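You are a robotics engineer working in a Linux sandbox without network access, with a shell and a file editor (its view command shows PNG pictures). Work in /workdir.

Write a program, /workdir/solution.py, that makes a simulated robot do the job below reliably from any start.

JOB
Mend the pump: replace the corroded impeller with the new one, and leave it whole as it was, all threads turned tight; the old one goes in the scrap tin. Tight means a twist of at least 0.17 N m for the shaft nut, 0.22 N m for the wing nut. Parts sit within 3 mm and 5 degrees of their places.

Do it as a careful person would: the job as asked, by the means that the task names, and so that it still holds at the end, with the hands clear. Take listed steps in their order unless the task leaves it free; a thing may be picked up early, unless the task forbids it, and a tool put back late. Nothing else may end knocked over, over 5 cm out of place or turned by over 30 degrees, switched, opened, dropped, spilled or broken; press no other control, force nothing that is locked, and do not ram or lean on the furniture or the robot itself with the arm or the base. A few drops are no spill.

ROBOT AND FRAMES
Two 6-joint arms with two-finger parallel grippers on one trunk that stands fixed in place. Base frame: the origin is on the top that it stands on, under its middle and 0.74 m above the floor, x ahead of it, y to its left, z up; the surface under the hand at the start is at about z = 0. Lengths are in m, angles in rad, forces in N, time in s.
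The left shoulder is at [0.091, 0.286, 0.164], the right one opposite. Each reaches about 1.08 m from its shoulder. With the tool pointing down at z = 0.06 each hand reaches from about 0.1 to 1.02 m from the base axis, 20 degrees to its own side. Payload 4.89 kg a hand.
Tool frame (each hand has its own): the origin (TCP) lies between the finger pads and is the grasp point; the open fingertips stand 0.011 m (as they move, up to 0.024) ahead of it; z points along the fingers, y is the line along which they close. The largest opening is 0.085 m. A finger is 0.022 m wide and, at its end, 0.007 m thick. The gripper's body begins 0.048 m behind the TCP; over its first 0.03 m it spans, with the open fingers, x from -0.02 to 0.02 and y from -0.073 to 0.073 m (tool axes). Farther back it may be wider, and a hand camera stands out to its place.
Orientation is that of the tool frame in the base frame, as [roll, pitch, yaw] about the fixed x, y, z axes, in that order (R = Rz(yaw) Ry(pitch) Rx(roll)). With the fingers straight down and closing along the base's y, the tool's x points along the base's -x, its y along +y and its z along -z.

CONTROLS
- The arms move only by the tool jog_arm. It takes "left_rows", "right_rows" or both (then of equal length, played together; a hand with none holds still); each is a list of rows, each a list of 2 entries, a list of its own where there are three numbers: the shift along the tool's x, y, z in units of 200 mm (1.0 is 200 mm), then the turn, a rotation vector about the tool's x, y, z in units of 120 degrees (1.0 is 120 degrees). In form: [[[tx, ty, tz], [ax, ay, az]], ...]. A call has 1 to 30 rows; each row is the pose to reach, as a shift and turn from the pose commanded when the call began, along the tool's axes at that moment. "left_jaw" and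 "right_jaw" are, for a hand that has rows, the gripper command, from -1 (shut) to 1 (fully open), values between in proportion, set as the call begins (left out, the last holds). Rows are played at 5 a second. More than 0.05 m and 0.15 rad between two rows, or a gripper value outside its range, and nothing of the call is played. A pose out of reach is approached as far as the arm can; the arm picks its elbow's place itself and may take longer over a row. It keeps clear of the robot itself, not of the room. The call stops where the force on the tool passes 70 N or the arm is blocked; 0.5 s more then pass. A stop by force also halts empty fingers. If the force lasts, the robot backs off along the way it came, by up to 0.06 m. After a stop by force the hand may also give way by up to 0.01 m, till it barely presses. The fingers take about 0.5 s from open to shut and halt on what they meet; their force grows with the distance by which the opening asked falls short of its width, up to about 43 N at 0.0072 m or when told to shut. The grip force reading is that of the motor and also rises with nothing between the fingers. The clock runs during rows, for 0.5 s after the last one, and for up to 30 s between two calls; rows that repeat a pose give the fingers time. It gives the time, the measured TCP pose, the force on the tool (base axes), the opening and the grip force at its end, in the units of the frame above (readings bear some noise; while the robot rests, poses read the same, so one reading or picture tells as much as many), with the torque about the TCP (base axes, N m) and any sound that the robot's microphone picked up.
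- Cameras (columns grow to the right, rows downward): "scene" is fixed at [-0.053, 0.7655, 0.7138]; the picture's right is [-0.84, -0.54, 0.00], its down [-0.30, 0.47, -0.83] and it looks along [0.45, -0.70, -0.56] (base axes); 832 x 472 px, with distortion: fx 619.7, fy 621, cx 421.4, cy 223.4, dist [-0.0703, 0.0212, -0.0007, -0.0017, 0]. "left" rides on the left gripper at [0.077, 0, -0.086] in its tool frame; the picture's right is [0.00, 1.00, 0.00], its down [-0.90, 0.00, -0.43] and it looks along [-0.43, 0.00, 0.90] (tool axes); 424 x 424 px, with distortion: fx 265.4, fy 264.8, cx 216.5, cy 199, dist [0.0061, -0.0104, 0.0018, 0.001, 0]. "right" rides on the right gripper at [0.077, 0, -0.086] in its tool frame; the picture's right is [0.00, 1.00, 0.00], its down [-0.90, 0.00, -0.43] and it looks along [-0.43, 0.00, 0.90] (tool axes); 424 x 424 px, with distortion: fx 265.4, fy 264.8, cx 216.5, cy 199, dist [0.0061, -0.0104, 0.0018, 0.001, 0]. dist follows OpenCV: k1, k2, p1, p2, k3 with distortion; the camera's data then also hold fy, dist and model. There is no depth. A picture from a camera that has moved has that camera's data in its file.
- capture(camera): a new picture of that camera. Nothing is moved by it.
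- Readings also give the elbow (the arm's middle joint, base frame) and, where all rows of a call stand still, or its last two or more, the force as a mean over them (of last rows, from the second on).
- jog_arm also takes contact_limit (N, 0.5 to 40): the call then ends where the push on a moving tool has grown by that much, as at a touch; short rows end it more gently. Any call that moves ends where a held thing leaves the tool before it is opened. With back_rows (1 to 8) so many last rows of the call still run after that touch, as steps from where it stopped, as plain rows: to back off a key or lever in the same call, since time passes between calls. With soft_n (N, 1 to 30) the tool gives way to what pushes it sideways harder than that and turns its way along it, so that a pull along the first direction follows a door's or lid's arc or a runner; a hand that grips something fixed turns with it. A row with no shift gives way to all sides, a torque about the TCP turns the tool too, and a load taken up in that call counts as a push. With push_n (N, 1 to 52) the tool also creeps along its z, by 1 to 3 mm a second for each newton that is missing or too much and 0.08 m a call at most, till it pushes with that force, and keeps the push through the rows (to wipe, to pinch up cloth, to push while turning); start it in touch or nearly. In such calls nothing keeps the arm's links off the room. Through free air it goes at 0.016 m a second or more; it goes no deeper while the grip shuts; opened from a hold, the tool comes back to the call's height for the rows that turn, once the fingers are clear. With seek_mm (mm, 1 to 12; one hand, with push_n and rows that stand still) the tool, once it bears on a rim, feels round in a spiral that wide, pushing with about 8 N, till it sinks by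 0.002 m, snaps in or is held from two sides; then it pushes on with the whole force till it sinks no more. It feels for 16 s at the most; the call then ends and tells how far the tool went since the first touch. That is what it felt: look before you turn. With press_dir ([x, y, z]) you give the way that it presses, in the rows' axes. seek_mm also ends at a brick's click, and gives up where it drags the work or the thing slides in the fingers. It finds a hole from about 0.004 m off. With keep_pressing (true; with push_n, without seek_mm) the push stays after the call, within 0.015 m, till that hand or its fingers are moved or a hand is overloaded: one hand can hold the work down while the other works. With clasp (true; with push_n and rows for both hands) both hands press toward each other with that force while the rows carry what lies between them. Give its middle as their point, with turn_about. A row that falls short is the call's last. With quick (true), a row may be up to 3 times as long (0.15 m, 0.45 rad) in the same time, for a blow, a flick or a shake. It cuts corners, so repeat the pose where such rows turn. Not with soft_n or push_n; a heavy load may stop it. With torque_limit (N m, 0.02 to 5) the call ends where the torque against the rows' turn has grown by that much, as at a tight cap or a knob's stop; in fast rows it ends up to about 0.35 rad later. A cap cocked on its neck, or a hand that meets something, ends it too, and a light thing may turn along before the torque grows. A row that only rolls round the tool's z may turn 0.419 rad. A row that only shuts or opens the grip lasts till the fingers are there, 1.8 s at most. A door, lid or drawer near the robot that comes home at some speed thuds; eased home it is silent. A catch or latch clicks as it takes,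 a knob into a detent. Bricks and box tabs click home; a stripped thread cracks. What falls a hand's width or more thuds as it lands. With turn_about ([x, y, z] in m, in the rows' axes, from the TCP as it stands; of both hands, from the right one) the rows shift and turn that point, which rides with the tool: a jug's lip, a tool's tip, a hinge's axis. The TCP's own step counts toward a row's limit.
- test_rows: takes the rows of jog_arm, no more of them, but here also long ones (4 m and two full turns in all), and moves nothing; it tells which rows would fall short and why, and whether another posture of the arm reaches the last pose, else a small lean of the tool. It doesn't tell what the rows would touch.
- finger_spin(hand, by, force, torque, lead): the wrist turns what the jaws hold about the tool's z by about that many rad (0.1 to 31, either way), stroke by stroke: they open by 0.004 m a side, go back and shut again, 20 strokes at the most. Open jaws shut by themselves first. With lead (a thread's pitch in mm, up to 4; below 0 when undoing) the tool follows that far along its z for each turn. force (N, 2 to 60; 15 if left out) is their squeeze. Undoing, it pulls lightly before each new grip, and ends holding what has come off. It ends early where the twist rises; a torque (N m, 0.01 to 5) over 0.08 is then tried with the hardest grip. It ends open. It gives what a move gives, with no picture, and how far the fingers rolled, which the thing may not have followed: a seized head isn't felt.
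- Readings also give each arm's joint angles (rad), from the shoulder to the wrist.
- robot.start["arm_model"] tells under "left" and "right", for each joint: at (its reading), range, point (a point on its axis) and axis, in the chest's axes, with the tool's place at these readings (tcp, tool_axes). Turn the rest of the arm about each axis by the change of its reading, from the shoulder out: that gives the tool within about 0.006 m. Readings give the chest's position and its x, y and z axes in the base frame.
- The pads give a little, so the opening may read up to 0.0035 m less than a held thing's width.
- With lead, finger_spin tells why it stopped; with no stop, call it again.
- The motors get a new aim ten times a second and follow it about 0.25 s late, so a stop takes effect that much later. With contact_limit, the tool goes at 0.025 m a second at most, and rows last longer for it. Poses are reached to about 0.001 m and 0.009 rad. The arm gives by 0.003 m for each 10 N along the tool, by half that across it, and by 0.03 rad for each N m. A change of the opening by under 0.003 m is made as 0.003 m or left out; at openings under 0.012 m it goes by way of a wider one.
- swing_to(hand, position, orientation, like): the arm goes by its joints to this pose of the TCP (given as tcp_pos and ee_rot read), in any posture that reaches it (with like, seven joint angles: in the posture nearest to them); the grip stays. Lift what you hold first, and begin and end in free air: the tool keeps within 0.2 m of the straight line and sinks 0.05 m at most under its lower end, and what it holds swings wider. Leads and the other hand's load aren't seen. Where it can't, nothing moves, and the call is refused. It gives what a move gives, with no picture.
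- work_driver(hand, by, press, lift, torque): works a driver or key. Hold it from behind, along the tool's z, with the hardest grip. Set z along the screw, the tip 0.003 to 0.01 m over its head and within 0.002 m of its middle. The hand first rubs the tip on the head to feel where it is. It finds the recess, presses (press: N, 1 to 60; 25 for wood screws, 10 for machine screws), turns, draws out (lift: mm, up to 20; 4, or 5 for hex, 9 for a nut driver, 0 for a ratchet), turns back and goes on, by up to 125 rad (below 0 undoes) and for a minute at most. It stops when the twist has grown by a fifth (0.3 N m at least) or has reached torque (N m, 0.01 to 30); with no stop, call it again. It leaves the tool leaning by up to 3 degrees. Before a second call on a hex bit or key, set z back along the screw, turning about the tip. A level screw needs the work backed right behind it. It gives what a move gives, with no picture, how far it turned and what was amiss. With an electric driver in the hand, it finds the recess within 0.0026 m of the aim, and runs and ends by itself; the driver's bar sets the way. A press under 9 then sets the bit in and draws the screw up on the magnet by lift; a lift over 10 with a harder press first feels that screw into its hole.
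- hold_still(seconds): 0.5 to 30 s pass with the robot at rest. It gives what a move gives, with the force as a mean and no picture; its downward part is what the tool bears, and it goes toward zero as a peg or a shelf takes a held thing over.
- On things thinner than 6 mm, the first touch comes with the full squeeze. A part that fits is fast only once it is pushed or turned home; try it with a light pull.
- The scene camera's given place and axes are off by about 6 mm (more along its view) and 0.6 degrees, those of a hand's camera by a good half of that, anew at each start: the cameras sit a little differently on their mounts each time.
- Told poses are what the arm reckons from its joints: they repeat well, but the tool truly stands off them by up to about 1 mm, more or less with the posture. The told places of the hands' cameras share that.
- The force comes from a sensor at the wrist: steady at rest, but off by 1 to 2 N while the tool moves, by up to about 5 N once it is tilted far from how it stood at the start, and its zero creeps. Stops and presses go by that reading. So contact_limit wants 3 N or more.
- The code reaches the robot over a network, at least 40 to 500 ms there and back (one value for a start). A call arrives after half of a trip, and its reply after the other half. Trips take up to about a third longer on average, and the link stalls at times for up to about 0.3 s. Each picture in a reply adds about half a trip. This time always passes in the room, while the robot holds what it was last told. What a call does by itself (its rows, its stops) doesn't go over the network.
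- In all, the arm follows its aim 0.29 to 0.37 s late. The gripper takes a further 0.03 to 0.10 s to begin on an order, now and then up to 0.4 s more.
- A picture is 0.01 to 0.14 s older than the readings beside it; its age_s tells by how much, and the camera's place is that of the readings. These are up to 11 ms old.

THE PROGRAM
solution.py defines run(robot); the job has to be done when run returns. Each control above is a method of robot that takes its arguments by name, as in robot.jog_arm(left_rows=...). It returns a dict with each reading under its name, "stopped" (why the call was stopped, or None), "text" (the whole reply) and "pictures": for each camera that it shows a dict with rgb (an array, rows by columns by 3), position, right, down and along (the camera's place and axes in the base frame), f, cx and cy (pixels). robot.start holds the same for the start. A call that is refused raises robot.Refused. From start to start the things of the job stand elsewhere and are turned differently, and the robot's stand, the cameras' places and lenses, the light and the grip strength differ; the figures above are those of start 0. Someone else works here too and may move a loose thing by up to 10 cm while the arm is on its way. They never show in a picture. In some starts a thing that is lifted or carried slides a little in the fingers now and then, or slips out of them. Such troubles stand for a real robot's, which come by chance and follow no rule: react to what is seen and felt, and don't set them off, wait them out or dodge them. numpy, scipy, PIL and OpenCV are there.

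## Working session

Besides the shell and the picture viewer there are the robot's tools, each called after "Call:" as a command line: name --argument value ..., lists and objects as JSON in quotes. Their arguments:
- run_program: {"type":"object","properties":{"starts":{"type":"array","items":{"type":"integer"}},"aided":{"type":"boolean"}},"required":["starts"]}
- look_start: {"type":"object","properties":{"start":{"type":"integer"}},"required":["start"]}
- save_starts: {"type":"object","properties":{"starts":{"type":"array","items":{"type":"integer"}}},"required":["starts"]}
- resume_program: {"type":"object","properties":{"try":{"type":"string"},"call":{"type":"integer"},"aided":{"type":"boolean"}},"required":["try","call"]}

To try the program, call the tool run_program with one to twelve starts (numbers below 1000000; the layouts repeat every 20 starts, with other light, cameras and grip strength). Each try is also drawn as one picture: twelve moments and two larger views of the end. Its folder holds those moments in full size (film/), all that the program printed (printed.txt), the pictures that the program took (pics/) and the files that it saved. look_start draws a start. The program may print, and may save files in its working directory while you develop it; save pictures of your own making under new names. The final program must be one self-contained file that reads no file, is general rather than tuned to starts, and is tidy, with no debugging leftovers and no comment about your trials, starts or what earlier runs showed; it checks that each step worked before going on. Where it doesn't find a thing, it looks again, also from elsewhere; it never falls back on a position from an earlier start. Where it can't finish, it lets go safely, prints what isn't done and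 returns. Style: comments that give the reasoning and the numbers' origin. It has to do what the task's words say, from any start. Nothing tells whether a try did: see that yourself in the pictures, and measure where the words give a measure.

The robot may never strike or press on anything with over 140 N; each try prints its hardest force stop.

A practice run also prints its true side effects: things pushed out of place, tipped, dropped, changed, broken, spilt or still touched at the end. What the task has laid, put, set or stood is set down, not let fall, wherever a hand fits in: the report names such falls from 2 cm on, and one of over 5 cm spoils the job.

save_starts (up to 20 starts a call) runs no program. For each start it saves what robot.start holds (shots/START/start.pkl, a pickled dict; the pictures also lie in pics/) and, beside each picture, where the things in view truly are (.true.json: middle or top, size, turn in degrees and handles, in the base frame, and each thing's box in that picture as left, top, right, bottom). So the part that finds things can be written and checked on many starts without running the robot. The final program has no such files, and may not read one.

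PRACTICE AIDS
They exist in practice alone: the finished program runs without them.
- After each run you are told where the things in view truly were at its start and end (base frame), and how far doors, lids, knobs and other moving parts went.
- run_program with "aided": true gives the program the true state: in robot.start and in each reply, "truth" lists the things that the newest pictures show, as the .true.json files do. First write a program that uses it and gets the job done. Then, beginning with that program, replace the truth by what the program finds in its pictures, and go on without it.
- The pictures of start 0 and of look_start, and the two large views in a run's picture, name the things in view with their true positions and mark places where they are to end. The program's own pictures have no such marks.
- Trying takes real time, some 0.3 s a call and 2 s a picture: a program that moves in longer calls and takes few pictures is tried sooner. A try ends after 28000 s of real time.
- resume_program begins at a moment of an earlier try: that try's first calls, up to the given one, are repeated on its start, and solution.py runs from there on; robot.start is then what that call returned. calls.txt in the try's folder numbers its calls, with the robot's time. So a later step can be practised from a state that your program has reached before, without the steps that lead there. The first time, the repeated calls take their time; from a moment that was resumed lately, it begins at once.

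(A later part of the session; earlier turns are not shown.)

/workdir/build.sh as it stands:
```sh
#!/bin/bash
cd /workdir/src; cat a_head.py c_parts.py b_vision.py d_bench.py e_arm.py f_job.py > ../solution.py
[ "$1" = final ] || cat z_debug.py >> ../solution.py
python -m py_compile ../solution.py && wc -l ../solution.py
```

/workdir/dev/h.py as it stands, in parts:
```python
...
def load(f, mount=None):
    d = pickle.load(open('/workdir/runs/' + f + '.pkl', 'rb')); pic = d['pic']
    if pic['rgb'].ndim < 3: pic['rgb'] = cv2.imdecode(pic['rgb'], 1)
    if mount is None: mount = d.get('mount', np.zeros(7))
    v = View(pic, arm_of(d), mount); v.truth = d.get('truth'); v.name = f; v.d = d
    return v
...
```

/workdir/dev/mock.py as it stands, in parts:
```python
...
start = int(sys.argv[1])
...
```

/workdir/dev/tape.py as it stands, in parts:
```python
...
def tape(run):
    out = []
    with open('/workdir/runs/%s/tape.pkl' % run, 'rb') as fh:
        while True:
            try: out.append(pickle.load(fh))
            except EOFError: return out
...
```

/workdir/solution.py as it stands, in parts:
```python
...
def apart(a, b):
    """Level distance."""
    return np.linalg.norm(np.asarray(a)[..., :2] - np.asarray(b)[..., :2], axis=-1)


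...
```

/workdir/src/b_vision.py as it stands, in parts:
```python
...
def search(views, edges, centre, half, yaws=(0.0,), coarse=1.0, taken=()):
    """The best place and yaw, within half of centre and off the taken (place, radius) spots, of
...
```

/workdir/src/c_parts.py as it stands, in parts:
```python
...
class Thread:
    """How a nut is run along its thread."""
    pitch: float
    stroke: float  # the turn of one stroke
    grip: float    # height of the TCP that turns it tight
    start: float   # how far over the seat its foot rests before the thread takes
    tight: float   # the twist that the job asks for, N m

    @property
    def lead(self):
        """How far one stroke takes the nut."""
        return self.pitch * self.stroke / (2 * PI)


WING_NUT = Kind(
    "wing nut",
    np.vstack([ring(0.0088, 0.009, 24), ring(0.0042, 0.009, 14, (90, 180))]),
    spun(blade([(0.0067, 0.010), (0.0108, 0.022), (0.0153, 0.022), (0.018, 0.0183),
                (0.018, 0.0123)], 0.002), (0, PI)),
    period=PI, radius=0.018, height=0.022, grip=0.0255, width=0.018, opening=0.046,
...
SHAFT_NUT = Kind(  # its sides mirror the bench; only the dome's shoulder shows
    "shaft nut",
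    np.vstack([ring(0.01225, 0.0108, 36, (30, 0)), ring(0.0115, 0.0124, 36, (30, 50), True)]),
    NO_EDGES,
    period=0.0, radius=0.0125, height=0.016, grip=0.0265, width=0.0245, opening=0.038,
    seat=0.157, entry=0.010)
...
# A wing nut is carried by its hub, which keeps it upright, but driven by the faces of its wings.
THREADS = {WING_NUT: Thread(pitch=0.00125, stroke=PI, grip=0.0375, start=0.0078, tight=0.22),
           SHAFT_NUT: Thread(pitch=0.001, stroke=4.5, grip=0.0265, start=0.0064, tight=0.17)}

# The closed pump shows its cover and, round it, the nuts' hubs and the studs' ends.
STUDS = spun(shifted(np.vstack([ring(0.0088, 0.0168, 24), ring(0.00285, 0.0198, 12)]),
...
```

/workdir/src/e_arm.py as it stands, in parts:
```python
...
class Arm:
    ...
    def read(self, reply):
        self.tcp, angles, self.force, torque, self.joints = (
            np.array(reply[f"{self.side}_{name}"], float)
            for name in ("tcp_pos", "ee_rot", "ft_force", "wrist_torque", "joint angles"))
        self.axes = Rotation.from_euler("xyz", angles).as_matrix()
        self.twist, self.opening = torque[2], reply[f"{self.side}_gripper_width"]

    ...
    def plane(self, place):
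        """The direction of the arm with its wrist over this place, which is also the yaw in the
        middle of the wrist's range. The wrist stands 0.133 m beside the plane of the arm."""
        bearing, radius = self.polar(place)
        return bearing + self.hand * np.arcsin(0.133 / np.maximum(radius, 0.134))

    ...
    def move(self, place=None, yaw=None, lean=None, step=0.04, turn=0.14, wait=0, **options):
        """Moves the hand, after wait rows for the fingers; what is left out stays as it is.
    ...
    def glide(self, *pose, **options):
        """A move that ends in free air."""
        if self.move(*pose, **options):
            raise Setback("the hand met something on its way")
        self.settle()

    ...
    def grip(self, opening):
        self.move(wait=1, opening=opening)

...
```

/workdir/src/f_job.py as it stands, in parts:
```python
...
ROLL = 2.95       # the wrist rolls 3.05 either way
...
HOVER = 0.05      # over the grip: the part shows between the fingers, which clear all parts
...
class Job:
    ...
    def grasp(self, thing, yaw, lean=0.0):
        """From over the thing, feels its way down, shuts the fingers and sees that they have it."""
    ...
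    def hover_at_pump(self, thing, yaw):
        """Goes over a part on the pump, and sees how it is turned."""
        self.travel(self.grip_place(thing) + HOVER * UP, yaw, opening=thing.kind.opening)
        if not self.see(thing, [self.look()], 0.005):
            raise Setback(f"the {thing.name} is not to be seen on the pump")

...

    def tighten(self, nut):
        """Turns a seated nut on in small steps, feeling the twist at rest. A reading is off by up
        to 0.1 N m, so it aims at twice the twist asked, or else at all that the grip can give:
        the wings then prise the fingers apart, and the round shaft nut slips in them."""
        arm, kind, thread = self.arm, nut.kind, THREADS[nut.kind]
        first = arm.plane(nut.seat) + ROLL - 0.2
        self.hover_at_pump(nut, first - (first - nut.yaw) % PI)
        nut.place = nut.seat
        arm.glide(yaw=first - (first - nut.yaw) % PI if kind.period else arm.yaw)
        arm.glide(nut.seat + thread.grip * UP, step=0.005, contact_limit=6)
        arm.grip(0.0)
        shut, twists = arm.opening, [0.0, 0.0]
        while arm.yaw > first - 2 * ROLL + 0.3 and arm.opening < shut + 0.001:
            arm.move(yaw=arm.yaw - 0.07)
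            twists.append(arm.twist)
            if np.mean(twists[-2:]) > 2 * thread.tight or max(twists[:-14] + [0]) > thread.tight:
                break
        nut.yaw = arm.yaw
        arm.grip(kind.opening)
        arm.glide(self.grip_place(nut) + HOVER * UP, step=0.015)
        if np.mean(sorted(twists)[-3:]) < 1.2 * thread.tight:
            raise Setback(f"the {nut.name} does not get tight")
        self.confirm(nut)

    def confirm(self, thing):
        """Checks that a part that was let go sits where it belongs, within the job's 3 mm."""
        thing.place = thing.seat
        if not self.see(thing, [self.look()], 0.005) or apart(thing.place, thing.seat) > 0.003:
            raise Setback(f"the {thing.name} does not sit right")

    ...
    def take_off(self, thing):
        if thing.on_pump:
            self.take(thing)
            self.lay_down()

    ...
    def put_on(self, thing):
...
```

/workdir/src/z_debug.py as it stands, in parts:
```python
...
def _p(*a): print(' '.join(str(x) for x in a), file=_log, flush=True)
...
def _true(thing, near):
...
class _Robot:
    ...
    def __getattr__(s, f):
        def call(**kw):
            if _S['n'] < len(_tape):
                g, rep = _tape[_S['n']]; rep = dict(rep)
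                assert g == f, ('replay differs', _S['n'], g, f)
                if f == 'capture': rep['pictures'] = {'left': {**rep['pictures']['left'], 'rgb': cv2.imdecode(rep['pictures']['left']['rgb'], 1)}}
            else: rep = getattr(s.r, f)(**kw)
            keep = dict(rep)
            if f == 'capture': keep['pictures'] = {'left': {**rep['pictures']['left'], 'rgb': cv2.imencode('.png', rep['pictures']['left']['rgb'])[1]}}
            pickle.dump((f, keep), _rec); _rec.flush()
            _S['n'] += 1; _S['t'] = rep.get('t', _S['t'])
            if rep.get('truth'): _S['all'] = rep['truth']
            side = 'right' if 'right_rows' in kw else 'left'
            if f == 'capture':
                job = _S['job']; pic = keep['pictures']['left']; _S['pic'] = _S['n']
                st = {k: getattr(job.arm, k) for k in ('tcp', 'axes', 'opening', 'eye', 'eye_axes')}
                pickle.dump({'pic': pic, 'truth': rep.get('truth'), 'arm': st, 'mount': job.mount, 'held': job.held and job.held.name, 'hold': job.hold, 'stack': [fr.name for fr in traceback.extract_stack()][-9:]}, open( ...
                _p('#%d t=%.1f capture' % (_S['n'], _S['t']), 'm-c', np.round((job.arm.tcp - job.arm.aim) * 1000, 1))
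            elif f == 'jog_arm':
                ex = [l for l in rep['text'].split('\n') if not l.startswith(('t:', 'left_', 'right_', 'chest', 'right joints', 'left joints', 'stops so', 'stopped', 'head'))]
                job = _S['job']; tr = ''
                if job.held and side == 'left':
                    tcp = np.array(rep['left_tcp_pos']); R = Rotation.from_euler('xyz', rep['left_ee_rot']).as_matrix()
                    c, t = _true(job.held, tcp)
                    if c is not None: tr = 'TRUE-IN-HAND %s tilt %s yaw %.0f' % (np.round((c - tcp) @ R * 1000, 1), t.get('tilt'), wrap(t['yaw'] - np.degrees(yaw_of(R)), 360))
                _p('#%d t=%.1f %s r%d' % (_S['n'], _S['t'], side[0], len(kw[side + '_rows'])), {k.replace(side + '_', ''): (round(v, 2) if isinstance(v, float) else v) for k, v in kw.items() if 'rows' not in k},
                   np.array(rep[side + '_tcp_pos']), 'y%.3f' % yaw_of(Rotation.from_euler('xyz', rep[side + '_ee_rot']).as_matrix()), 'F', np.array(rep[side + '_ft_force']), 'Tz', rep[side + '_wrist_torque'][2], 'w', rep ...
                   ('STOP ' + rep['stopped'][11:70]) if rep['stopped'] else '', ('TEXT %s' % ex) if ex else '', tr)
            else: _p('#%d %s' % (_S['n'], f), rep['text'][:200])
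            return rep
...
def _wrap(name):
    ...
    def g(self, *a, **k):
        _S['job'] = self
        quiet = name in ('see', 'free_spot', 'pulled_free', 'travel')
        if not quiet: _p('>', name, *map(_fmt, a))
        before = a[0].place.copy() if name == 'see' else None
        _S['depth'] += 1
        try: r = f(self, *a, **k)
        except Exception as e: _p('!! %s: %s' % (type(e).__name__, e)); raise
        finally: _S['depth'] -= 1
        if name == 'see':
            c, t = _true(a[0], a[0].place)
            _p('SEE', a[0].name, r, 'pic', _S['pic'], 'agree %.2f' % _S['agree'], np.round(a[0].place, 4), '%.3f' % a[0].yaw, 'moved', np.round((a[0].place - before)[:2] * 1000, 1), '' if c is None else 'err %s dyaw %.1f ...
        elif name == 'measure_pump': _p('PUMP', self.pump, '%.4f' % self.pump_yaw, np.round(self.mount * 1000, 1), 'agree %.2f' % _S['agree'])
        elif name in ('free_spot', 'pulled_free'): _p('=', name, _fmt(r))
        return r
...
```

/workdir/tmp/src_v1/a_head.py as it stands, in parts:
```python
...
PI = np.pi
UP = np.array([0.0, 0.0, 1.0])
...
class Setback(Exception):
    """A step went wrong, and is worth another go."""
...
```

```bash
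cd /workdir && python - <<'EOF'
import re
for l in open('runs/011_start0/printed.txt'):
    m = re.search(r'^(\S+).*yaw (\S+) .*F \[(.*?)\] T \[(.*?)\] w (\S+)', l)
    if m: print(m[1][:3], m[2], m[4].split()[2], m[5], end=' | ')
    elif 'nut' in l: print(l.strip()[:60])
EOF
grep -i -v "^$" runs/013_start25/printed.txt | tail -5; python - <<'EOF'
import pickle
d = pickle.load(open('/workdir/shots/0/start.pkl','rb'))
print(d['text'][:1500])
EOF
```

```text
dow 1.567 -0.01 0.0203 | fac 1.567 -0.01 0.004 | loo 1.617 -0.08 0.004 | loo 1.667 -0.09 0.004 | loo 1.717 -0.09 0.004 | loo 1.767 -0.07 0.004 | nut [0.364, 0.15, 0.174] -79.0 0
loo 1.817 -0.04 0.004 | loo 1.867 -0.04 0.004 | loo 1.917 -0.03 0.004 | loo 1.967 -0.03 0.004 | nut [0.364, 0.15, 0.174] -67.0 0
loo 2.017 -0.05 0.004 | loo 2.067 -0.03 0.004 | loo 2.117 -0.03 0.004 | loo 2.167 -0.02 0.004 | nut [0.364, 0.15, 0.174] -56.0 0
loo 2.217 -0.04 0.004 | loo 2.267 -0.03 0.004 | loo 2.317 -0.02 0.004 | loo 2.367 -0.05 0.004 | nut [0.364, 0.15, 0.174] -44.0 0
tig 2.317 0.02 0.004 | tig 2.267 0.01 0.004 | tig 2.217 0.03 0.004 | tig 2.167 0.02 0.004 | nut [0.364, 0.15, 0.174] -56.0 0
tig 2.117 0.02 0.004 | tig 2.067 0.03 0.004 | tig 2.017 0.02 0.004 | tig 1.967 0.03 0.004 | nut [0.364, 0.15, 0.174] -67.0 0
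tig 1.917 0.03 0.004 | tig 1.867 0.01 0.004 | tig 1.817 0.03 0.004 | tig 1.767 0.05 0.004 | nut [0.364, 0.15, 0.174] -78.0 0
tig 1.717 0.06 0.004 | tig 1.667 0.03 0.004 | tig 1.617 0.08 0.004 | tig 1.567 0.08 0.004 | nut [0.364, 0.15, 0.174] -89.0 0
tig 1.517 0.12 0.004 | tig 1.467 0.13 0.004 | tig 1.417 0.16 0.004 | tig 1.367 0.27 0.004 | nut [0.364, 0.15, 0.174] -101.0 0
tig 1.317 0.26 0.004 | tig 1.267 0.35 0.004 | tig 1.217 0.34 0.0045 | tig 1.167 0.41 0.0045 | nut [0.364, 0.15, 0.174] -111.0 0
tig 1.117 0.47 0.0045 | tig 1.067 0.46 0.0045 | tig 1.017 0.6 0.0045 | tig 0.967 0.61 0.0045 | nut [0.364, 0.15, 0.174] -122.0 0
tig 0.917 0.76 0.0045 | tig 0.867 0.83 0.0048 | tig 0.817 0.88 0.0056 | tig 0.767 0.88 0.0061 | nut [0.364, 0.15, 0.174] -129.0 0
tig 0.717 0.92 0.0067 | tig 0.667 1. 0.0072 | tig 0.617 0.96 0.008 | tig 0.567 0.92 0.0083 | nut [0.364, 0.15, 0.174] -134.0 0
tig 0.517 0.98 0.0088 | tig 0.467 1.01 0.0096 | tig 0.417 1. 0.0099 | tig 0.367 0.99 0.0109 | nut [0.364, 0.15, 0.174] -139.0 0
tig 0.317 1.1 0.0115 | tig 0.267 1.14 0.012 | tig 0.217 1.16 0.0128 | tig 0.167 1.19 0.0131 | nut [0.364, 0.15, 0.174] -145.0 0
tig 0.117 1.17 0.0141 | tig 0.067 1.23 0.0147 | tig 0.017 1.32 0.0152 | tig -0.033 1.35 0.016 | nut [0.364, 0.15, 0.174] -151.0 0
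tig -0.083 1.39 0.0168 | tig -0.133 1.33 0.0176 | tig -0.183 1.5 0.0179 | tig -0.233 1.49 0.0189 | nut [0.364, 0.15, 0.174] -157.0 0
tig -0.283 1.56 0.0192 | nut [0.364, 0.15, 0.174] -158.0 0
fac 1.571 0.05 0.004 | loo 2.771 -0.04 0.004 | nut [0.253, 0.214, 0.174] -24.0 0
lim 1.882 -0.06 0.004 | nut [0.253, 0.214, 0.174] -72.0 0
res 1.882 -0.04 0.004 | lim 1.854 -0.1 0.004 | nut [0.253, 0.214, 0.174] -74.0 0
res 1.854 -0.02 0.004 | lim 1.833 -0.1 0.004 | nut [0.253, 0.214, 0.174] -75.0 0
res 1.833 -0.02 0.004 | fac 1.571 0.09 0.004 | loo 2.376 -0.04 0.004 | nut [0.253, 0.086, 0.174] -44.0 0
ask 2.378 -0.01 0.004 | nut [0.253, 0.086, 0.174] -44.0 0
spi 1.576 0. 0.0128 | nut [0.253, 0.086, 0.174] -90.0 0
The pump is mended.
t 1201.3 calls 550
t: 0.0
left_tcp_pos: [0.5642, 0.3996, 0.4113]
left_ee_rot: [-3.141, 0.0, 3.141]
left_ft_force: [0.0, 0.0, 0.0]
left_wrist_torque: [0.0, 0.0, 0.0]
left_gripper_width: 0.0851
left_grip_force: 0.0
left_joint angles: [-0.229, 0.0, 0.0, 1.407, 1.407, 1.571, -0.229]
left_elbow: [0.0611, 0.4129, 0.589]
right_tcp_pos: [0.4702, -0.0631, 0.3941]
right_ee_rot: [3.142, -0.001, -3.141]
right_ft_force: [0.0, 0.0, 0.0]
right_wrist_torque: [0.0, 0.0, 0.0]
right_gripper_width: 0.0851
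right_grip_force: 0.0
right_joint angles: [0.466, 0.091, 0.0, 1.356, 1.445, 1.571, 0.466]
right_elbow: [0.0909, -0.3969, 0.5869]
chest position: [-0.0, 0.0, 0.164]
chest axes: [[1.0, 0.0, 0.0], [0.0, 1.0, 0.0], [0.0, 0.0, 1.0]]
```

```bash
cd /workdir && python - <<'EOF'
p='src/f_job.py'; s=open(p).read()
old=s[s.index("    def tighten(self, nut):"):s.index("    def confirm(self, thing):")]
new='''    def tighten(self, nut):
        """Turns a seated nut on in small steps, feeling the twist at rest. Fingers that slip round
        a wing nut's hub come up against its wings; the round shaft nut slips for good, and then
        has all that the grip can give."""
        arm, kind, thread = self.arm, nut.kind, THREADS[nut.kind]
        first = arm.plane(nut.seat) + ROLL - 0.2
        self.hover_at_pump(nut, first - (first - nut.yaw) % PI)
        nut.place = nut.seat
        self.grasp(nut, first - (first - nut.yaw) % PI if kind.period else arm.yaw)
        twists = [0.0, 0.0]
        while arm.yaw > first - 2 * ROLL + 0.3 and np.mean(twists[-2:]) < thread.aim:
            if not kind.period and max(twists[:-14] + [0.0]) > thread.tight:
                break  # a further radian would have brought the twist to its aim
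            arm.move(yaw=arm.yaw - 0.07)
            twists.append(arm.twist)
        nut.yaw = arm.yaw
        arm.grip(kind.opening)
        arm.glide(nut.seat + (kind.grip + HOVER) * UP, step=0.015)
        if np.mean(sorted(twists)[-3:]) < thread.enough:
            raise Setback(f"the {nut.name} does not get tight")
        self.confirm(nut)

'''
s=s.replace(old,new); open(p,'w').write(s)
p='src/c_parts.py'; s=open(p).read()
s=s.replace('''    tight: float   # the twist that the job asks for, N m
''','''    tight: float   # the twist that the job asks for, N m
    enough: float  # the twist that is accepted: readings are off by 0.05, and a nut rubs on its seat
    aim: float     # the twist at which turning ends
''')
s=s.replace('''THREADS = {WING_NUT: Thread(pitch=0.00125, stroke=PI, grip=0.0375, start=0.0078, tight=0.22),
           SHAFT_NUT: Thread(pitch=0.001, stroke=4.5, grip=0.0265, start=0.0064, tight=0.17)}''',
'''THREADS = {WING_NUT: Thread(pitch=0.00125, stroke=PI, grip=0.0375, start=0.0078,
                            tight=0.22, enough=0.5, aim=0.65),
           SHAFT_NUT: Thread(pitch=0.001, stroke=4.5, grip=0.0265, start=0.0064,
                             tight=0.17, enough=0.24, aim=0.45)}''')
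open(p,'w').write(s)
p='src/z_debug.py'; s=open(p).read()
s=s.replace("""                _p('#%d t=%.1f %s r%d'""","""                elif _S.get('watch') and side == 'left':
                    c, t = _true(_S['watch'], _S['watch'].place)
                    if c is not None: tr = 'TRUE-NUT z %.3f yaw %.0f' % (c[2], t['yaw'])
                _p('#%d t=%.1f %s r%d'""")
s=s.replace("""        _S['depth'] += 1
""","""        _S['depth'] += 1
        if name in ('tighten', 'run_down', 'unscrew'): _S['watch'] = a[0]
        elif name in ('confirm', 'lay_down', 'pick_up'): _S['watch'] = None
""")
open(p,'w').write(s)
EOF
cat > dev/x_thread.py <<'EOF'

# ---- experiment: nuts on bare threads
_throw = Job.throw_out
def throw_out(self, thing):
    _throw(self, thing)
    if _EXP(self):
        _p('EXPERIMENT')
        for nut in (self.things[0], self.things[5]):
            self.put_on(nut); self.tighten(nut)
            nut.berth = None
            self.take_off(nut)
        _p('EXPERIMENT END')
Job.throw_out = throw_out
import glob as _glob
_EXP = lambda job: any(np.allclose(job.robot.start['left_tcp_pos'], pickle.load(open('/workdir/shots/%d/start.pkl' % k, 'rb'))['left_tcp_pos'], atol=0.002) for k in (1, 4, 8))
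EOF
python - <<'EOF'
import pickle, glob
for k in range(20):
    d = pickle.load(open('/workdir/shots/%d/start.pkl' % k,'rb'))
    print(k, d['left_tcp_pos'], end='; ')
for s in (20, 25, 27):
    with open('/workdir/runs/013_start%d/tape.pkl' % s, 'rb') as f: print(s, pickle.load(f)[1]['left_tcp_pos'])
EOF
./build.sh; sed -i 's/T = 0.5/T = 0.7/' dev/mock.py; python dev/mock.py 39 | tail -1
```

```text
0 [0.5642, 0.3996, 0.4113]; 1 [0.4566, 0.1298, 0.3885]; 2 [0.476, 0.2974, 0.4603]; 3 [0.447, 0.3387, 0.4695]; 4 [0.4173, 0.2263, 0.4903]; 5 [0.4955, 0.502, 0.3951]; 6 [0.4963, 0.262, 0.4337]; 7 [0.437, 0.3528, 0.4538]; 8 [0.3982, 0.2582, 0.4863]; 9 [0.4093, 0.2405, 0.4688]; 10 [0.4005, 0.3931, 0.4757]; 11 [0.3229, 0.3487, 0.4907]; 12 [0.3697, 0.2981, 0.4655]; 13 [0.4664, 0.3124, 0.4141]; 14 [0.4485, 0.3359, 0.4637]; 15 [0.44, 0.178, 0.4233]; 16 [0.4642, 0.3158, 0.4167]; 17 [0.5497, 0.3509, 0.4219]; 18 [0.3946, 0.2642, 0.4821]; 19 [0.3695, 0.2977, 0.4858]; 20 [0.4515, 0.3343, 0.4613]
25 [0.5499, 0.4598, 0.4145]
27 [0.5525, 0.4695, 0.3985]
1283 ../solution.py
  room new impeller [ 0.127 -0.012  0.039] -3.93 0.0 0.017Traceback (most recent call last):
  File "/workdir/dev/mock.py", line 73, in <module>
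    job.mend(); job.stand_back(); print(job.pump, start, 'time', round(m.t), 'calls', m.calls, 'pics', m.n)
    ~~~~~~~~^^
  File "<string>", line 1160, in mend
  File "<string>", line 1121, in persist
GiveUp: the wing nut 1 does not get tight
```

```bash
cd /workdir && sed -i 's/np.mean(sorted(twists)\[-3:\]) < thread.enough/np.mean(sorted(twists)[-2:]) < thread.enough/' src/f_job.py && python - <<'EOF'
import json, glob
for s in range(20):
    d = json.load(open('shots/%d/pics/000_scene.true.json' % s)); d = d if isinstance(d, list) else d['things']
    print(s, [(t['name'][:5], t.get('centre', t.get('top'))[:2]) for t in d if t['name'] in ('new impeller', 'pump cover', 'scrap tin')])
EOF
./build.sh; python dev/mock.py 39 | tail -1
```

```text
0 [('new i', [0.264, -0.03]), ('pump ', [0.304, 0.15]), ('scrap', [0.28, -0.195])]
1 [('new i', [0.191, -0.122]), ('pump ', [0.254, 0.05]), ('scrap', [0.23, -0.295])]
2 [('new i', [0.203, 0.095]), ('pump ', [0.354, 0.1]), ('scrap', [0.227, -0.069])]
3 [('new i', [0.137, -0.023]), ('pump ', [0.304, 0.15]), ('scrap', [0.28, -0.195])]
4 [('new i', [0.392, 0.001]), ('pump ', [0.354, 0.15]), ('scrap', [0.33, -0.195])]
5 [('new i', [0.203, 0.252]), ('pump ', [0.254, 0.1]), ('scrap', [0.289, -0.088]), ('scrap', [0.289, -0.088])]
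6 [('new i', [0.316, -0.064]), ('pump ', [0.304, 0.1]), ('scrap', [0.28, -0.245])]
7 [('new i', [0.34, 0.016]), ('pump ', [0.304, 0.15]), ('scrap', [0.225, -0.144])]
8 [('new i', [0.301, -0.103]), ('pump ', [0.304, 0.1]), ('scrap', [0.151, -0.061])]
9 [('new i', [0.498, 0.146]), ('pump ', [0.354, 0.15]), ('scrap', [0.33, -0.195])]
10 [('new i', [0.358, 0.048]), ('pump ', [0.254, 0.15]), ('scrap', [0.212, -0.011])]
11 [('new i', [0.019, 0.112]), ('pump ', [0.254, 0.2]), ('scrap', [0.226, -0.023]), ('scrap', [0.226, -0.023])]
12 [('new i', [0.146, -0.009]), ('pump ', [0.204, 0.15]), ('scrap', [0.18, -0.195])]
13 [('new i', [0.329, -0.003]), ('pump ', [0.304, 0.15]), ('scrap', [0.202, -0.138])]
14 [('new i', [0.395, 0.25]), ('pump ', [0.354, 0.1]), ('scrap', [0.291, -0.165]), ('scrap', [0.291, -0.165])]
15 [('new i', [0.135, -0.048]), ('pump ', [0.304, 0.1]), ('scrap', [0.298, -0.143])]
16 [('new i', [0.308, -0.056]), ('pump ', [0.304, 0.15]), ('scrap', [0.28, -0.195]), ('scrap', [0.28, -0.195])]
17 [('new i', [0.207, -0.032]), ('pump ', [0.304, 0.15]), ('scrap', [0.28, -0.195])]
18 [('new i', [0.112, 0.091]), ('pump ', [0.304, 0.15]), ('scrap', [0.28, -0.195])]
19 [('new i', [0.126, -0.012]), ('pump ', [0.204, 0.15])]
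1283 ../solution.py
[0.19021318 0.14991456 0.        ] 39 time 1064 calls 419 pics 76
```

```bash
cd /workdir && python - <<'EOF'
p='dev/x_thread.py'; s=open(p).read()
s=s[:s.index('import glob as _glob')]+"_EXP = lambda job: any(apart(job.tin.place, t) < 0.02 and apart(job.pump, p) < 0.02 for p, t in [((0.24, 0.05), (0.23, -0.295)), ((0.29, 0.1), (0.151, -0.061)), ((0.34, 0.15), (0.33, -0.195))])\n"
open(p,'w').write(s)
EOF
./build.sh; cat dev/x_thread.py >> solution.py; python -m py_compile solution.py
```

```text
1283 ../solution.py
```

Call:
run_program --starts '[21,23,24,26,28,33,35,37,31,39,34,20]' --aided true

```text
start 21: the program ran to its end; ended at 1184 s after 514 calls; force stops 0; side effects: none; picture: runs/014_start21/film.png
truly, at the start (base frame, m): new impeller middle [0.191, -0.122, 0.013], turned 19.0 degrees; diffuser plate middle [0.24, 0.05, 0.162], turned -90.0 degrees; pump cover middle [0.254, 0.05, 0.181], turned -90.0 degrees; wing nut middle [0.314, 0.05, 0.174], turned -90.0 degrees; wing nut middle [0.203, 0.114, 0.174], turned -90.0 degrees; wing nut middle [0.203, -0.014, 0.174], turned -90.0 degrees; scrap tin top [0.23, -0.295, 0.004], turned -90.0 degrees; leaflet middle [0.452, -0.285, 0.133], turned -79.0 degrees
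truly, at the end (base frame, m): new impeller middle [0.24, 0.05, 0.144], turned -90.0 degrees; diffuser plate middle [0.42, 0.14, 0.014], turned -90.0 degrees; pump cover middle [0.315, 0.25, 0.026], turned -90.0 degrees; shaft nut middle [0.368, 0.021, 0.008], turned 81.0 degrees; wing nut middle [0.38, 0.05, 0.011], turned -175.0 degrees; wing nut middle [0.441, 0.241, 0.011], turned 21.0 degrees; wing nut middle [0.51, 0.11, 0.011], turned 21.0 degrees; corroded impeller middle [0.23, -0.295, 0.017], turned -135.0 degrees; scrap tin top [0.23, -0.295, 0.004], turned -90.0 degrees; leaflet middle [0.452, -0.285, 0.133], turned -79.0 degrees
Stopped: the hand met something on its way. Not done: put on the shaft nut; tighten the shaft nut; put on the diffuser plate; put on the cover; put on the wing nut 1; put on the wing nut 2; put on the wing nut 3; tighten the wing nut 1; tighten the wing nut 2; tighten the wing nut 3.
t 1183.7 calls 514

start 23: the program ran to its end; ended at 1334 s after 663 calls; force stops 0; side effects: none; picture: runs/014_start23/film.png
truly, at the start (base frame, m): new impeller middle [0.137, -0.023, 0.013], turned 155.0 degrees; pump cover middle [0.304, 0.15, 0.181], turned -90.0 degrees; shaft nut middle [0.29, 0.15, 0.165], turned -90.0 degrees; wing nut middle [0.364, 0.15, 0.174], turned -90.0 degrees; wing nut middle [0.253, 0.214, 0.174], turned -90.0 degrees; wing nut middle [0.253, 0.086, 0.174], turned -90.0 degrees; scrap tin top [0.28, -0.195, 0.004], turned -90.0 degrees; leaflet middle [0.586, -0.143, 0.133], turned -95.0 degrees; scrap tin middle [0.28, -0.195, 0.015], turned -90.0 degrees
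truly, at the end (base frame, m): pump cover middle [0.305, 0.15, 0.181], turned -90.0 degrees; wing nut middle [0.364, 0.15, 0.174], turned -157.0 degrees; wing nut middle [0.253, 0.214, 0.174], turned 30.0 degrees; wing nut middle [0.253, 0.086, 0.174], turned 7.0 degrees; corroded impeller middle [0.28, -0.195, 0.017], turned -90.0 degrees; scrap tin top [0.28, -0.195, 0.004], turned -90.0 degrees
The pump is mended.
t 1334.0 calls 663

start 24: the program ran to its end; ended at 1701 s after 829 calls; force stops 0; side effects: none; picture: runs/014_start24/film.png
truly, at the start (base frame, m): new impeller middle [0.392, 0.001, 0.013], turned -99.0 degrees; diffuser plate middle [0.34, 0.15, 0.162], turned -90.0 degrees; pump cover middle [0.354, 0.15, 0.181], turned -90.0 degrees; shaft nut middle [0.34, 0.15, 0.165], turned -90.0 degrees; wing nut middle [0.414, 0.15, 0.174], turned -90.0 degrees; wing nut middle [0.303, 0.214, 0.174], turned -90.0 degrees; wing nut middle [0.303, 0.086, 0.174], turned -90.0 degrees; scrap tin top [0.33, -0.195, 0.004], turned -90.0 degrees; leaflet middle [0.592, -0.18, 0.133], turned -97.0 degrees
truly, at the end (base frame, m): pump cover middle [0.355, 0.15, 0.181], turned -90.0 degrees; wing nut middle [0.414, 0.15, 0.174], turned -152.0 degrees; wing nut middle [0.303, 0.214, 0.174], turned 34.0 degrees; wing nut middle [0.303, 0.086, 0.174], turned -164.0 degrees; corroded impeller middle [0.328, -0.195, 0.017], turned -85.0 degrees; scrap tin top [0.33, -0.195, 0.004], turned -90.0 degrees
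The pump is mended.
t 1701.3 calls 829

start 26: the program ran to its end; ended at 1213 s after 584 calls; force stops 0; side effects: none; picture: runs/014_start26/film.png
truly, at the start (base frame, m): new impeller middle [0.316, -0.064, 0.013], turned 142.0 degrees; diffuser plate middle [0.29, 0.1, 0.162], turned -90.0 degrees; pump cover middle [0.304, 0.1, 0.181], turned -90.0 degrees; shaft nut middle [0.29, 0.1, 0.165], turned -90.0 degrees; wing nut middle [0.364, 0.1, 0.174], turned -90.0 degrees; wing nut middle [0.253, 0.164, 0.174], turned -90.0 degrees; wing nut middle [0.253, 0.036, 0.174], turned -90.0 degrees; scrap tin top [0.28, -0.245, 0.004], turned -90.0 degrees; leaflet middle [0.544, -0.056, 0.133], turned -101.0 degrees
truly, at the end (base frame, m): diffuser plate middle [0.29, 0.1, 0.162], turned -90.0 degrees; pump cover middle [0.305, 0.1, 0.181], turned -90.0 degrees; wing nut middle [0.364, 0.1, 0.174], turned 16.0 degrees; wing nut middle [0.253, 0.164, 0.174], turned 17.0 degrees; wing nut middle [0.253, 0.036, 0.174], turned 4.0 degrees; corroded impeller middle [0.28, -0.244, 0.017], turned -90.0 degrees; scrap tin top [0.28, -0.245, 0.004], turned -90.0 degrees; leaflet middle [0.544, -0.056, 0.133], turned -101.0 degrees
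The pump is mended.
t 1213.3 calls 584

start 28: the program ran to its end; ended at 1807 s after 813 calls; force stops 0; side effects: none; picture: runs/014_start28/film.png
truly, at the start (base frame, m): new impeller middle [0.301, -0.103, 0.013], turned -66.0 degrees; pump cover middle [0.304, 0.1, 0.181], turned -90.0 degrees; wing nut middle [0.364, 0.1, 0.174], turned -90.0 degrees; wing nut middle [0.253, 0.164, 0.174], turned -90.0 degrees; wing nut middle [0.253, 0.036, 0.174], turned -90.0 degrees; scrap tin top [0.151, -0.061, 0.004], turned 97.0 degrees; leaflet middle [0.565, -0.03, 0.133], turned -74.0 degrees
truly, at the end (base frame, m): diffuser plate middle [0.29, 0.1, 0.162], turned -90.0 degrees; pump cover middle [0.305, 0.1, 0.181], turned -90.0 degrees; wing nut middle [0.364, 0.1, 0.174], turned 11.0 degrees; wing nut middle [0.253, 0.164, 0.174], turned 22.0 degrees; wing nut middle [0.253, 0.036, 0.174], turned -178.0 degrees; corroded impeller middle [0.151, -0.061, 0.017], turned -135.0 degrees; scrap tin top [0.151, -0.061, 0.004], turned 97.0 degrees; scrap tin middle [0.151, -0.061, 0.015], turned 97.0 degrees; leaflet middle [0.565, -0.03, 0.133], turned -74.0 degrees
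The pump is mended.
t 1806.5 calls 813

start 33: the program ran to its end; ended at 1289 s after 579 calls; force stops 0; side effects: none; picture: runs/014_start33/film.png
truly, at the start (base frame, m): new impeller middle [0.329, -0.003, 0.013], turned -165.0 degrees; diffuser plate middle [0.29, 0.15, 0.162], turned -90.0 degrees; pump cover middle [0.304, 0.15, 0.181], turned -90.0 degrees; shaft nut middle [0.29, 0.15, 0.165], turned -90.0 degrees; wing nut middle [0.364, 0.15, 0.174], turned -90.0 degrees; wing nut middle [0.253, 0.214, 0.174], turned -90.0 degrees; wing nut middle [0.253, 0.086, 0.174], turned -90.0 degrees; scrap tin top [0.202, -0.138, 0.004], turned 89.0 degrees; leaflet middle [0.538, -0.07, 0.133], turned -99.0 degrees
truly, at the end (base frame, m): pump cover middle [0.305, 0.15, 0.181], turned -90.0 degrees; wing nut middle [0.364, 0.15, 0.174], turned 24.0 degrees; wing nut middle [0.253, 0.214, 0.174], turned 32.0 degrees; wing nut middle [0.253, 0.086, 0.174], turned 9.0 degrees; corroded impeller middle [0.205, -0.139, 0.017], turned -90.0 degrees; scrap tin top [0.202, -0.138, 0.004], turned 89.0 degrees; scrap tin middle [0.202, -0.138, 0.015], turned 89.0 degrees; leaflet middle [0.538, -0.07, 0.133], turned -99.0 degrees
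The pump is mended.
t 1288.5 calls 579

start 35: the program ran to its end; ended at 1406 s after 639 calls; force stops 0; side effects: none; picture: runs/014_start35/film.png
truly, at the start (base frame, m): new impeller middle [0.135, -0.048, 0.013], turned 169.0 degrees; diffuser plate middle [0.29, 0.1, 0.162], turned -90.0 degrees; pump cover middle [0.304, 0.1, 0.181], turned -90.0 degrees; shaft nut middle [0.29, 0.1, 0.165], turned -90.0 degrees; wing nut middle [0.364, 0.1, 0.174], turned -90.0 degrees; wing nut middle [0.253, 0.164, 0.174], turned -90.0 degrees; wing nut middle [0.253, 0.036, 0.174], turned -90.0 degrees; scrap tin top [0.298, -0.143, 0.004], turned 76.0 degrees; leaflet middle [0.524, -0.223, 0.133], turned -81.0 degrees; scrap tin middle [0.298, -0.143, 0.015], turned 76.0 degrees
truly, at the end (base frame, m): diffuser plate middle [0.291, 0.1, 0.162], turned -90.0 degrees; pump cover middle [0.305, 0.099, 0.181], turned -90.0 degrees; wing nut middle [0.364, 0.1, 0.174], turned -162.0 degrees; wing nut middle [0.253, 0.164, 0.174], turned 24.0 degrees; wing nut middle [0.253, 0.036, 0.174], turned -177.0 degrees; corroded impeller middle [0.297, -0.143, 0.017], turned -90.0 degrees; scrap tin top [0.298, -0.143, 0.004], turned 76.0 degrees; scrap tin middle [0.298, -0.143, 0.015], turned 76.0 degrees
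The pump is mended.
t 1406.1 calls 639

start 37: the program ran to its end; ended at 1313 s after 629 calls; force stops 0; side effects: none; picture: runs/014_start37/film.png
truly, at the start (base frame, m): new impeller middle [0.207, -0.032, 0.013], turned -124.0 degrees; diffuser plate middle [0.29, 0.15, 0.162], turned -90.0 degrees; pump cover middle [0.304, 0.15, 0.181], turned -90.0 degrees; shaft nut middle [0.29, 0.15, 0.165], turned -90.0 degrees; wing nut middle [0.364, 0.15, 0.174], turned -90.0 degrees; wing nut middle [0.253, 0.214, 0.174], turned -90.0 degrees; wing nut middle [0.253, 0.086, 0.174], turned -90.0 degrees; scrap tin top [0.28, -0.195, 0.004], turned -90.0 degrees; leaflet middle [0.56, -0.046, 0.133], turned -82.0 degrees; scrap tin middle [0.28, -0.195, 0.015], turned -90.0 degrees
truly, at the end (base frame, m): diffuser plate middle [0.29, 0.15, 0.162], turned -90.0 degrees; pump cover middle [0.305, 0.15, 0.181], turned -90.0 degrees; shaft nut middle [0.29, 0.15, 0.165], turned -135.0 degrees; wing nut middle [0.364, 0.15, 0.174], turned -158.0 degrees; wing nut middle [0.253, 0.214, 0.174], turned 34.0 degrees; wing nut middle [0.253, 0.086, 0.174], turned 13.0 degrees; corroded impeller middle [0.279, -0.195, 0.017], turned -90.0 degrees; scrap tin top [0.28, -0.195, 0.004], turned -90.0 degrees; leaflet middle [0.56, -0.046, 0.133], turned -82.0 degrees
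The pump is mended.
t 1312.9 calls 629

start 31: the program ran to its end; ended at 993 s after 424 calls; force stops 0; side effects: pressed on turbine body with the arm or base; picture: runs/014_start31/film.png
truly, at the start (base frame, m): new impeller middle [0.019, 0.112, 0.013], turned -23.0 degrees; diffuser plate middle [0.24, 0.2, 0.162], turned -90.0 degrees; pump cover middle [0.254, 0.2, 0.181], turned -90.0 degrees; shaft nut middle [0.24, 0.2, 0.165], turned -90.0 degrees; wing nut middle [0.314, 0.2, 0.174], turned -90.0 degrees; wing nut middle [0.203, 0.264, 0.174], turned -90.0 degrees; wing nut middle [0.203, 0.136, 0.174], turned -90.0 degrees; scrap tin top [0.226, -0.023, 0.004], turned 179.0 degrees; leaflet middle [0.475, 0.076, 0.133], turned -93.0 degrees; scrap tin middle [0.226, -0.023, 0.015], turned 179.0 degrees
truly, at the end (base frame, m): new impeller middle [0.24, 0.2, 0.144], turned -6.0 degrees; diffuser plate middle [0.34, 0.424, 0.014], turned -90.0 degrees; pump cover middle [0.265, -0.23, 0.026], turned -90.0 degrees; shaft nut middle [0.24, 0.2, 0.165], turned 41.0 degrees; wing nut middle [0.47, 0.38, 0.011], turned -45.0 degrees; wing nut middle [0.54, 0.39, 0.011], turned -53.0 degrees; wing nut middle [0.58, 0.45, 0.011], turned -113.0 degrees; corroded impeller middle [0.225, -0.024, 0.017], turned -90.0 degrees; scrap tin top [0.226, -0.023, 0.004], turned 179.0 degrees; leaflet middle [0.475, 0.076, 0.133], turned -93.0 degrees
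Stopped: stopped in row 1 (left hand): the arm was blocked (upper arm on something outside); the commanded pose is now the measured one. Not done: put on the diffuser plate; put on the cover; put on the wing nut 1; put on the wing nut 2; put on the wing nut 3; tighten the wing nut 1; tighten the wing nut 2; tighten the wing nut 3.
While standing back: stopped in row 2 (left hand): the arm was blocked (upper arm on something outside); the commanded pose is now the measured one
While standing back: stopped in row 2 (left hand): the arm was blocked (upper arm on something outside); the commanded pose is now the measured one
While standing back: stopped in row 2 (left hand): the arm was blocked (upper arm on something outside); the commanded pose is now the measured one
While standing back: stopped in row 2 (left hand): the arm was blocked (upper arm on something outside); the commanded pose is now the measured one
While standing back: stopped in row 2 (left hand): the arm was blocked (upper arm on something outside); the commanded pose is now the measured one
While standing back: stopped in row 3 (left hand): the arm was blocked (upper arm on something outside); the commanded pose is now the measured one
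t 993.1 calls 424

start 39: the program ran to its end; ended at 666 s after 298 calls; force stops 0; side effects: none; picture: runs/014_start39/film.png
truly, at the start (base frame, m): new impeller middle [0.126, -0.012, 0.013], turned 150.0 degrees; pump cover middle [0.204, 0.15, 0.181], turned -90.0 degrees; shaft nut middle [0.19, 0.15, 0.165], turned -90.0 degrees; wing nut middle [0.264, 0.15, 0.174], turned -90.0 degrees; wing nut middle [0.153, 0.214, 0.174], turned -90.0 degrees; wing nut middle [0.153, 0.086, 0.174], turned -90.0 degrees; scrap tin top [0.18, -0.195, 0.004], turned -90.0 degrees; leaflet middle [0.463, -0.124, 0.133], turned -82.0 degrees
truly, at the end (base frame, m): new impeller middle [0.084, -0.134, 0.029], turned 155.0 degrees; diffuser plate middle [0.55, 0.18, 0.014], turned -75.0 degrees; pump cover middle [0.404, 0.23, 0.026], turned -90.0 degrees; shaft nut middle [0.57, 0.33, 0.008], turned 8.0 degrees; wing nut middle [0.3, -0.08, 0.011], turned 28.0 degrees; wing nut middle [0.49, 0.321, 0.011], turned 23.0 degrees; wing nut middle [0.55, 0.279, 0.011], turned 36.0 degrees; corroded impeller middle [0.18, -0.194, 0.017], turned -105.0 degrees; scrap tin top [0.181, -0.195, 0.004], turned -90.0 degrees
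Stopped: the new impeller is nowhere to be seen. Not done: put on the new impeller; put on the shaft nut; tighten the shaft nut; put on the diffuser plate; put on the cover; put on the wing nut 1; put on the wing nut 2; put on the wing nut 3; tighten the wing nut 1; tighten the wing nut 2; tighten the wing nut 3.
While standing back: 1.0070588235294116 is not a number from -1 to 1
While standing back: 1.0070588235294116 is not a number from -1 to 1
While standing back: 1.0070588235294116 is not a number from -1 to 1
While standing back: 1.0070588235294116 is not a number from -1 to 1
While standing back: 1.0070588235294116 is not a number from -1 to 1
While standing back: 1.0070588235294116 is not a number from -1 to 1
t 663.5 calls 292

start 34: the program ran to its end; ended at 1315 s after 615 calls; force stops 0; side effects: none; picture: runs/014_start34/film.png
truly, at the start (base frame, m): new impeller middle [0.395, 0.25, 0.013], turned -32.0 degrees; diffuser plate middle [0.34, 0.1, 0.162], turned -90.0 degrees; pump cover middle [0.354, 0.1, 0.181], turned -90.0 degrees; shaft nut middle [0.34, 0.1, 0.165], turned -90.0 degrees; wing nut middle [0.414, 0.1, 0.174], turned -90.0 degrees; wing nut middle [0.303, 0.164, 0.174], turned -90.0 degrees; wing nut middle [0.303, 0.036, 0.174], turned -90.0 degrees; scrap tin top [0.291, -0.165, 0.004], turned -9.0 degrees; leaflet middle [0.511, -0.245, 0.133], turned -83.0 degrees
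truly, at the end (base frame, m): pump cover middle [0.354, 0.1, 0.181], turned -90.0 degrees; wing nut middle [0.414, 0.1, 0.174], turned 18.0 degrees; wing nut middle [0.303, 0.164, 0.174], turned 29.0 degrees; wing nut middle [0.303, 0.036, 0.174], turned -173.0 degrees; corroded impeller middle [0.29, -0.166, 0.017], turned -90.0 degrees; scrap tin top [0.291, -0.165, 0.004], turned -9.0 degrees; scrap tin middle [0.291, -0.165, 0.015], turned -9.0 degrees; leaflet middle [0.511, -0.245, 0.133], turned -83.0 degrees
The pump is mended.
t 1314.5 calls 615

start 20: the program ran to its end; ended at 1427 s after 614 calls; force stops 0; side effects: none; picture: runs/014_start20/film.png
truly, at the start (base frame, m): new impeller middle [0.264, -0.03, 0.013], turned 110.0 degrees; diffuser plate middle [0.29, 0.15, 0.162], turned -90.0 degrees; pump cover middle [0.304, 0.15, 0.181], turned -90.0 degrees; shaft nut middle [0.29, 0.15, 0.165], turned -90.0 degrees; wing nut middle [0.364, 0.15, 0.174], turned -90.0 degrees; wing nut middle [0.253, 0.214, 0.174], turned -90.0 degrees; wing nut middle [0.253, 0.086, 0.174], turned -90.0 degrees; scrap tin top [0.28, -0.195, 0.004], turned -90.0 degrees; leaflet middle [0.531, -0.176, 0.133], turned -106.0 degrees
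truly, at the end (base frame, m): diffuser plate middle [0.29, 0.15, 0.162], turned -90.0 degrees; pump cover middle [0.305, 0.15, 0.181], turned -90.0 degrees; wing nut middle [0.364, 0.15, 0.174], turned -164.0 degrees; wing nut middle [0.253, 0.214, 0.174], turned 31.0 degrees; wing nut middle [0.253, 0.086, 0.174], turned -171.0 degrees; corroded impeller middle [0.28, -0.195, 0.017], turned -90.0 degrees; scrap tin top [0.28, -0.195, 0.004], turned -90.0 degrees
The pump is mended.
t 1427.2 calls 614
```

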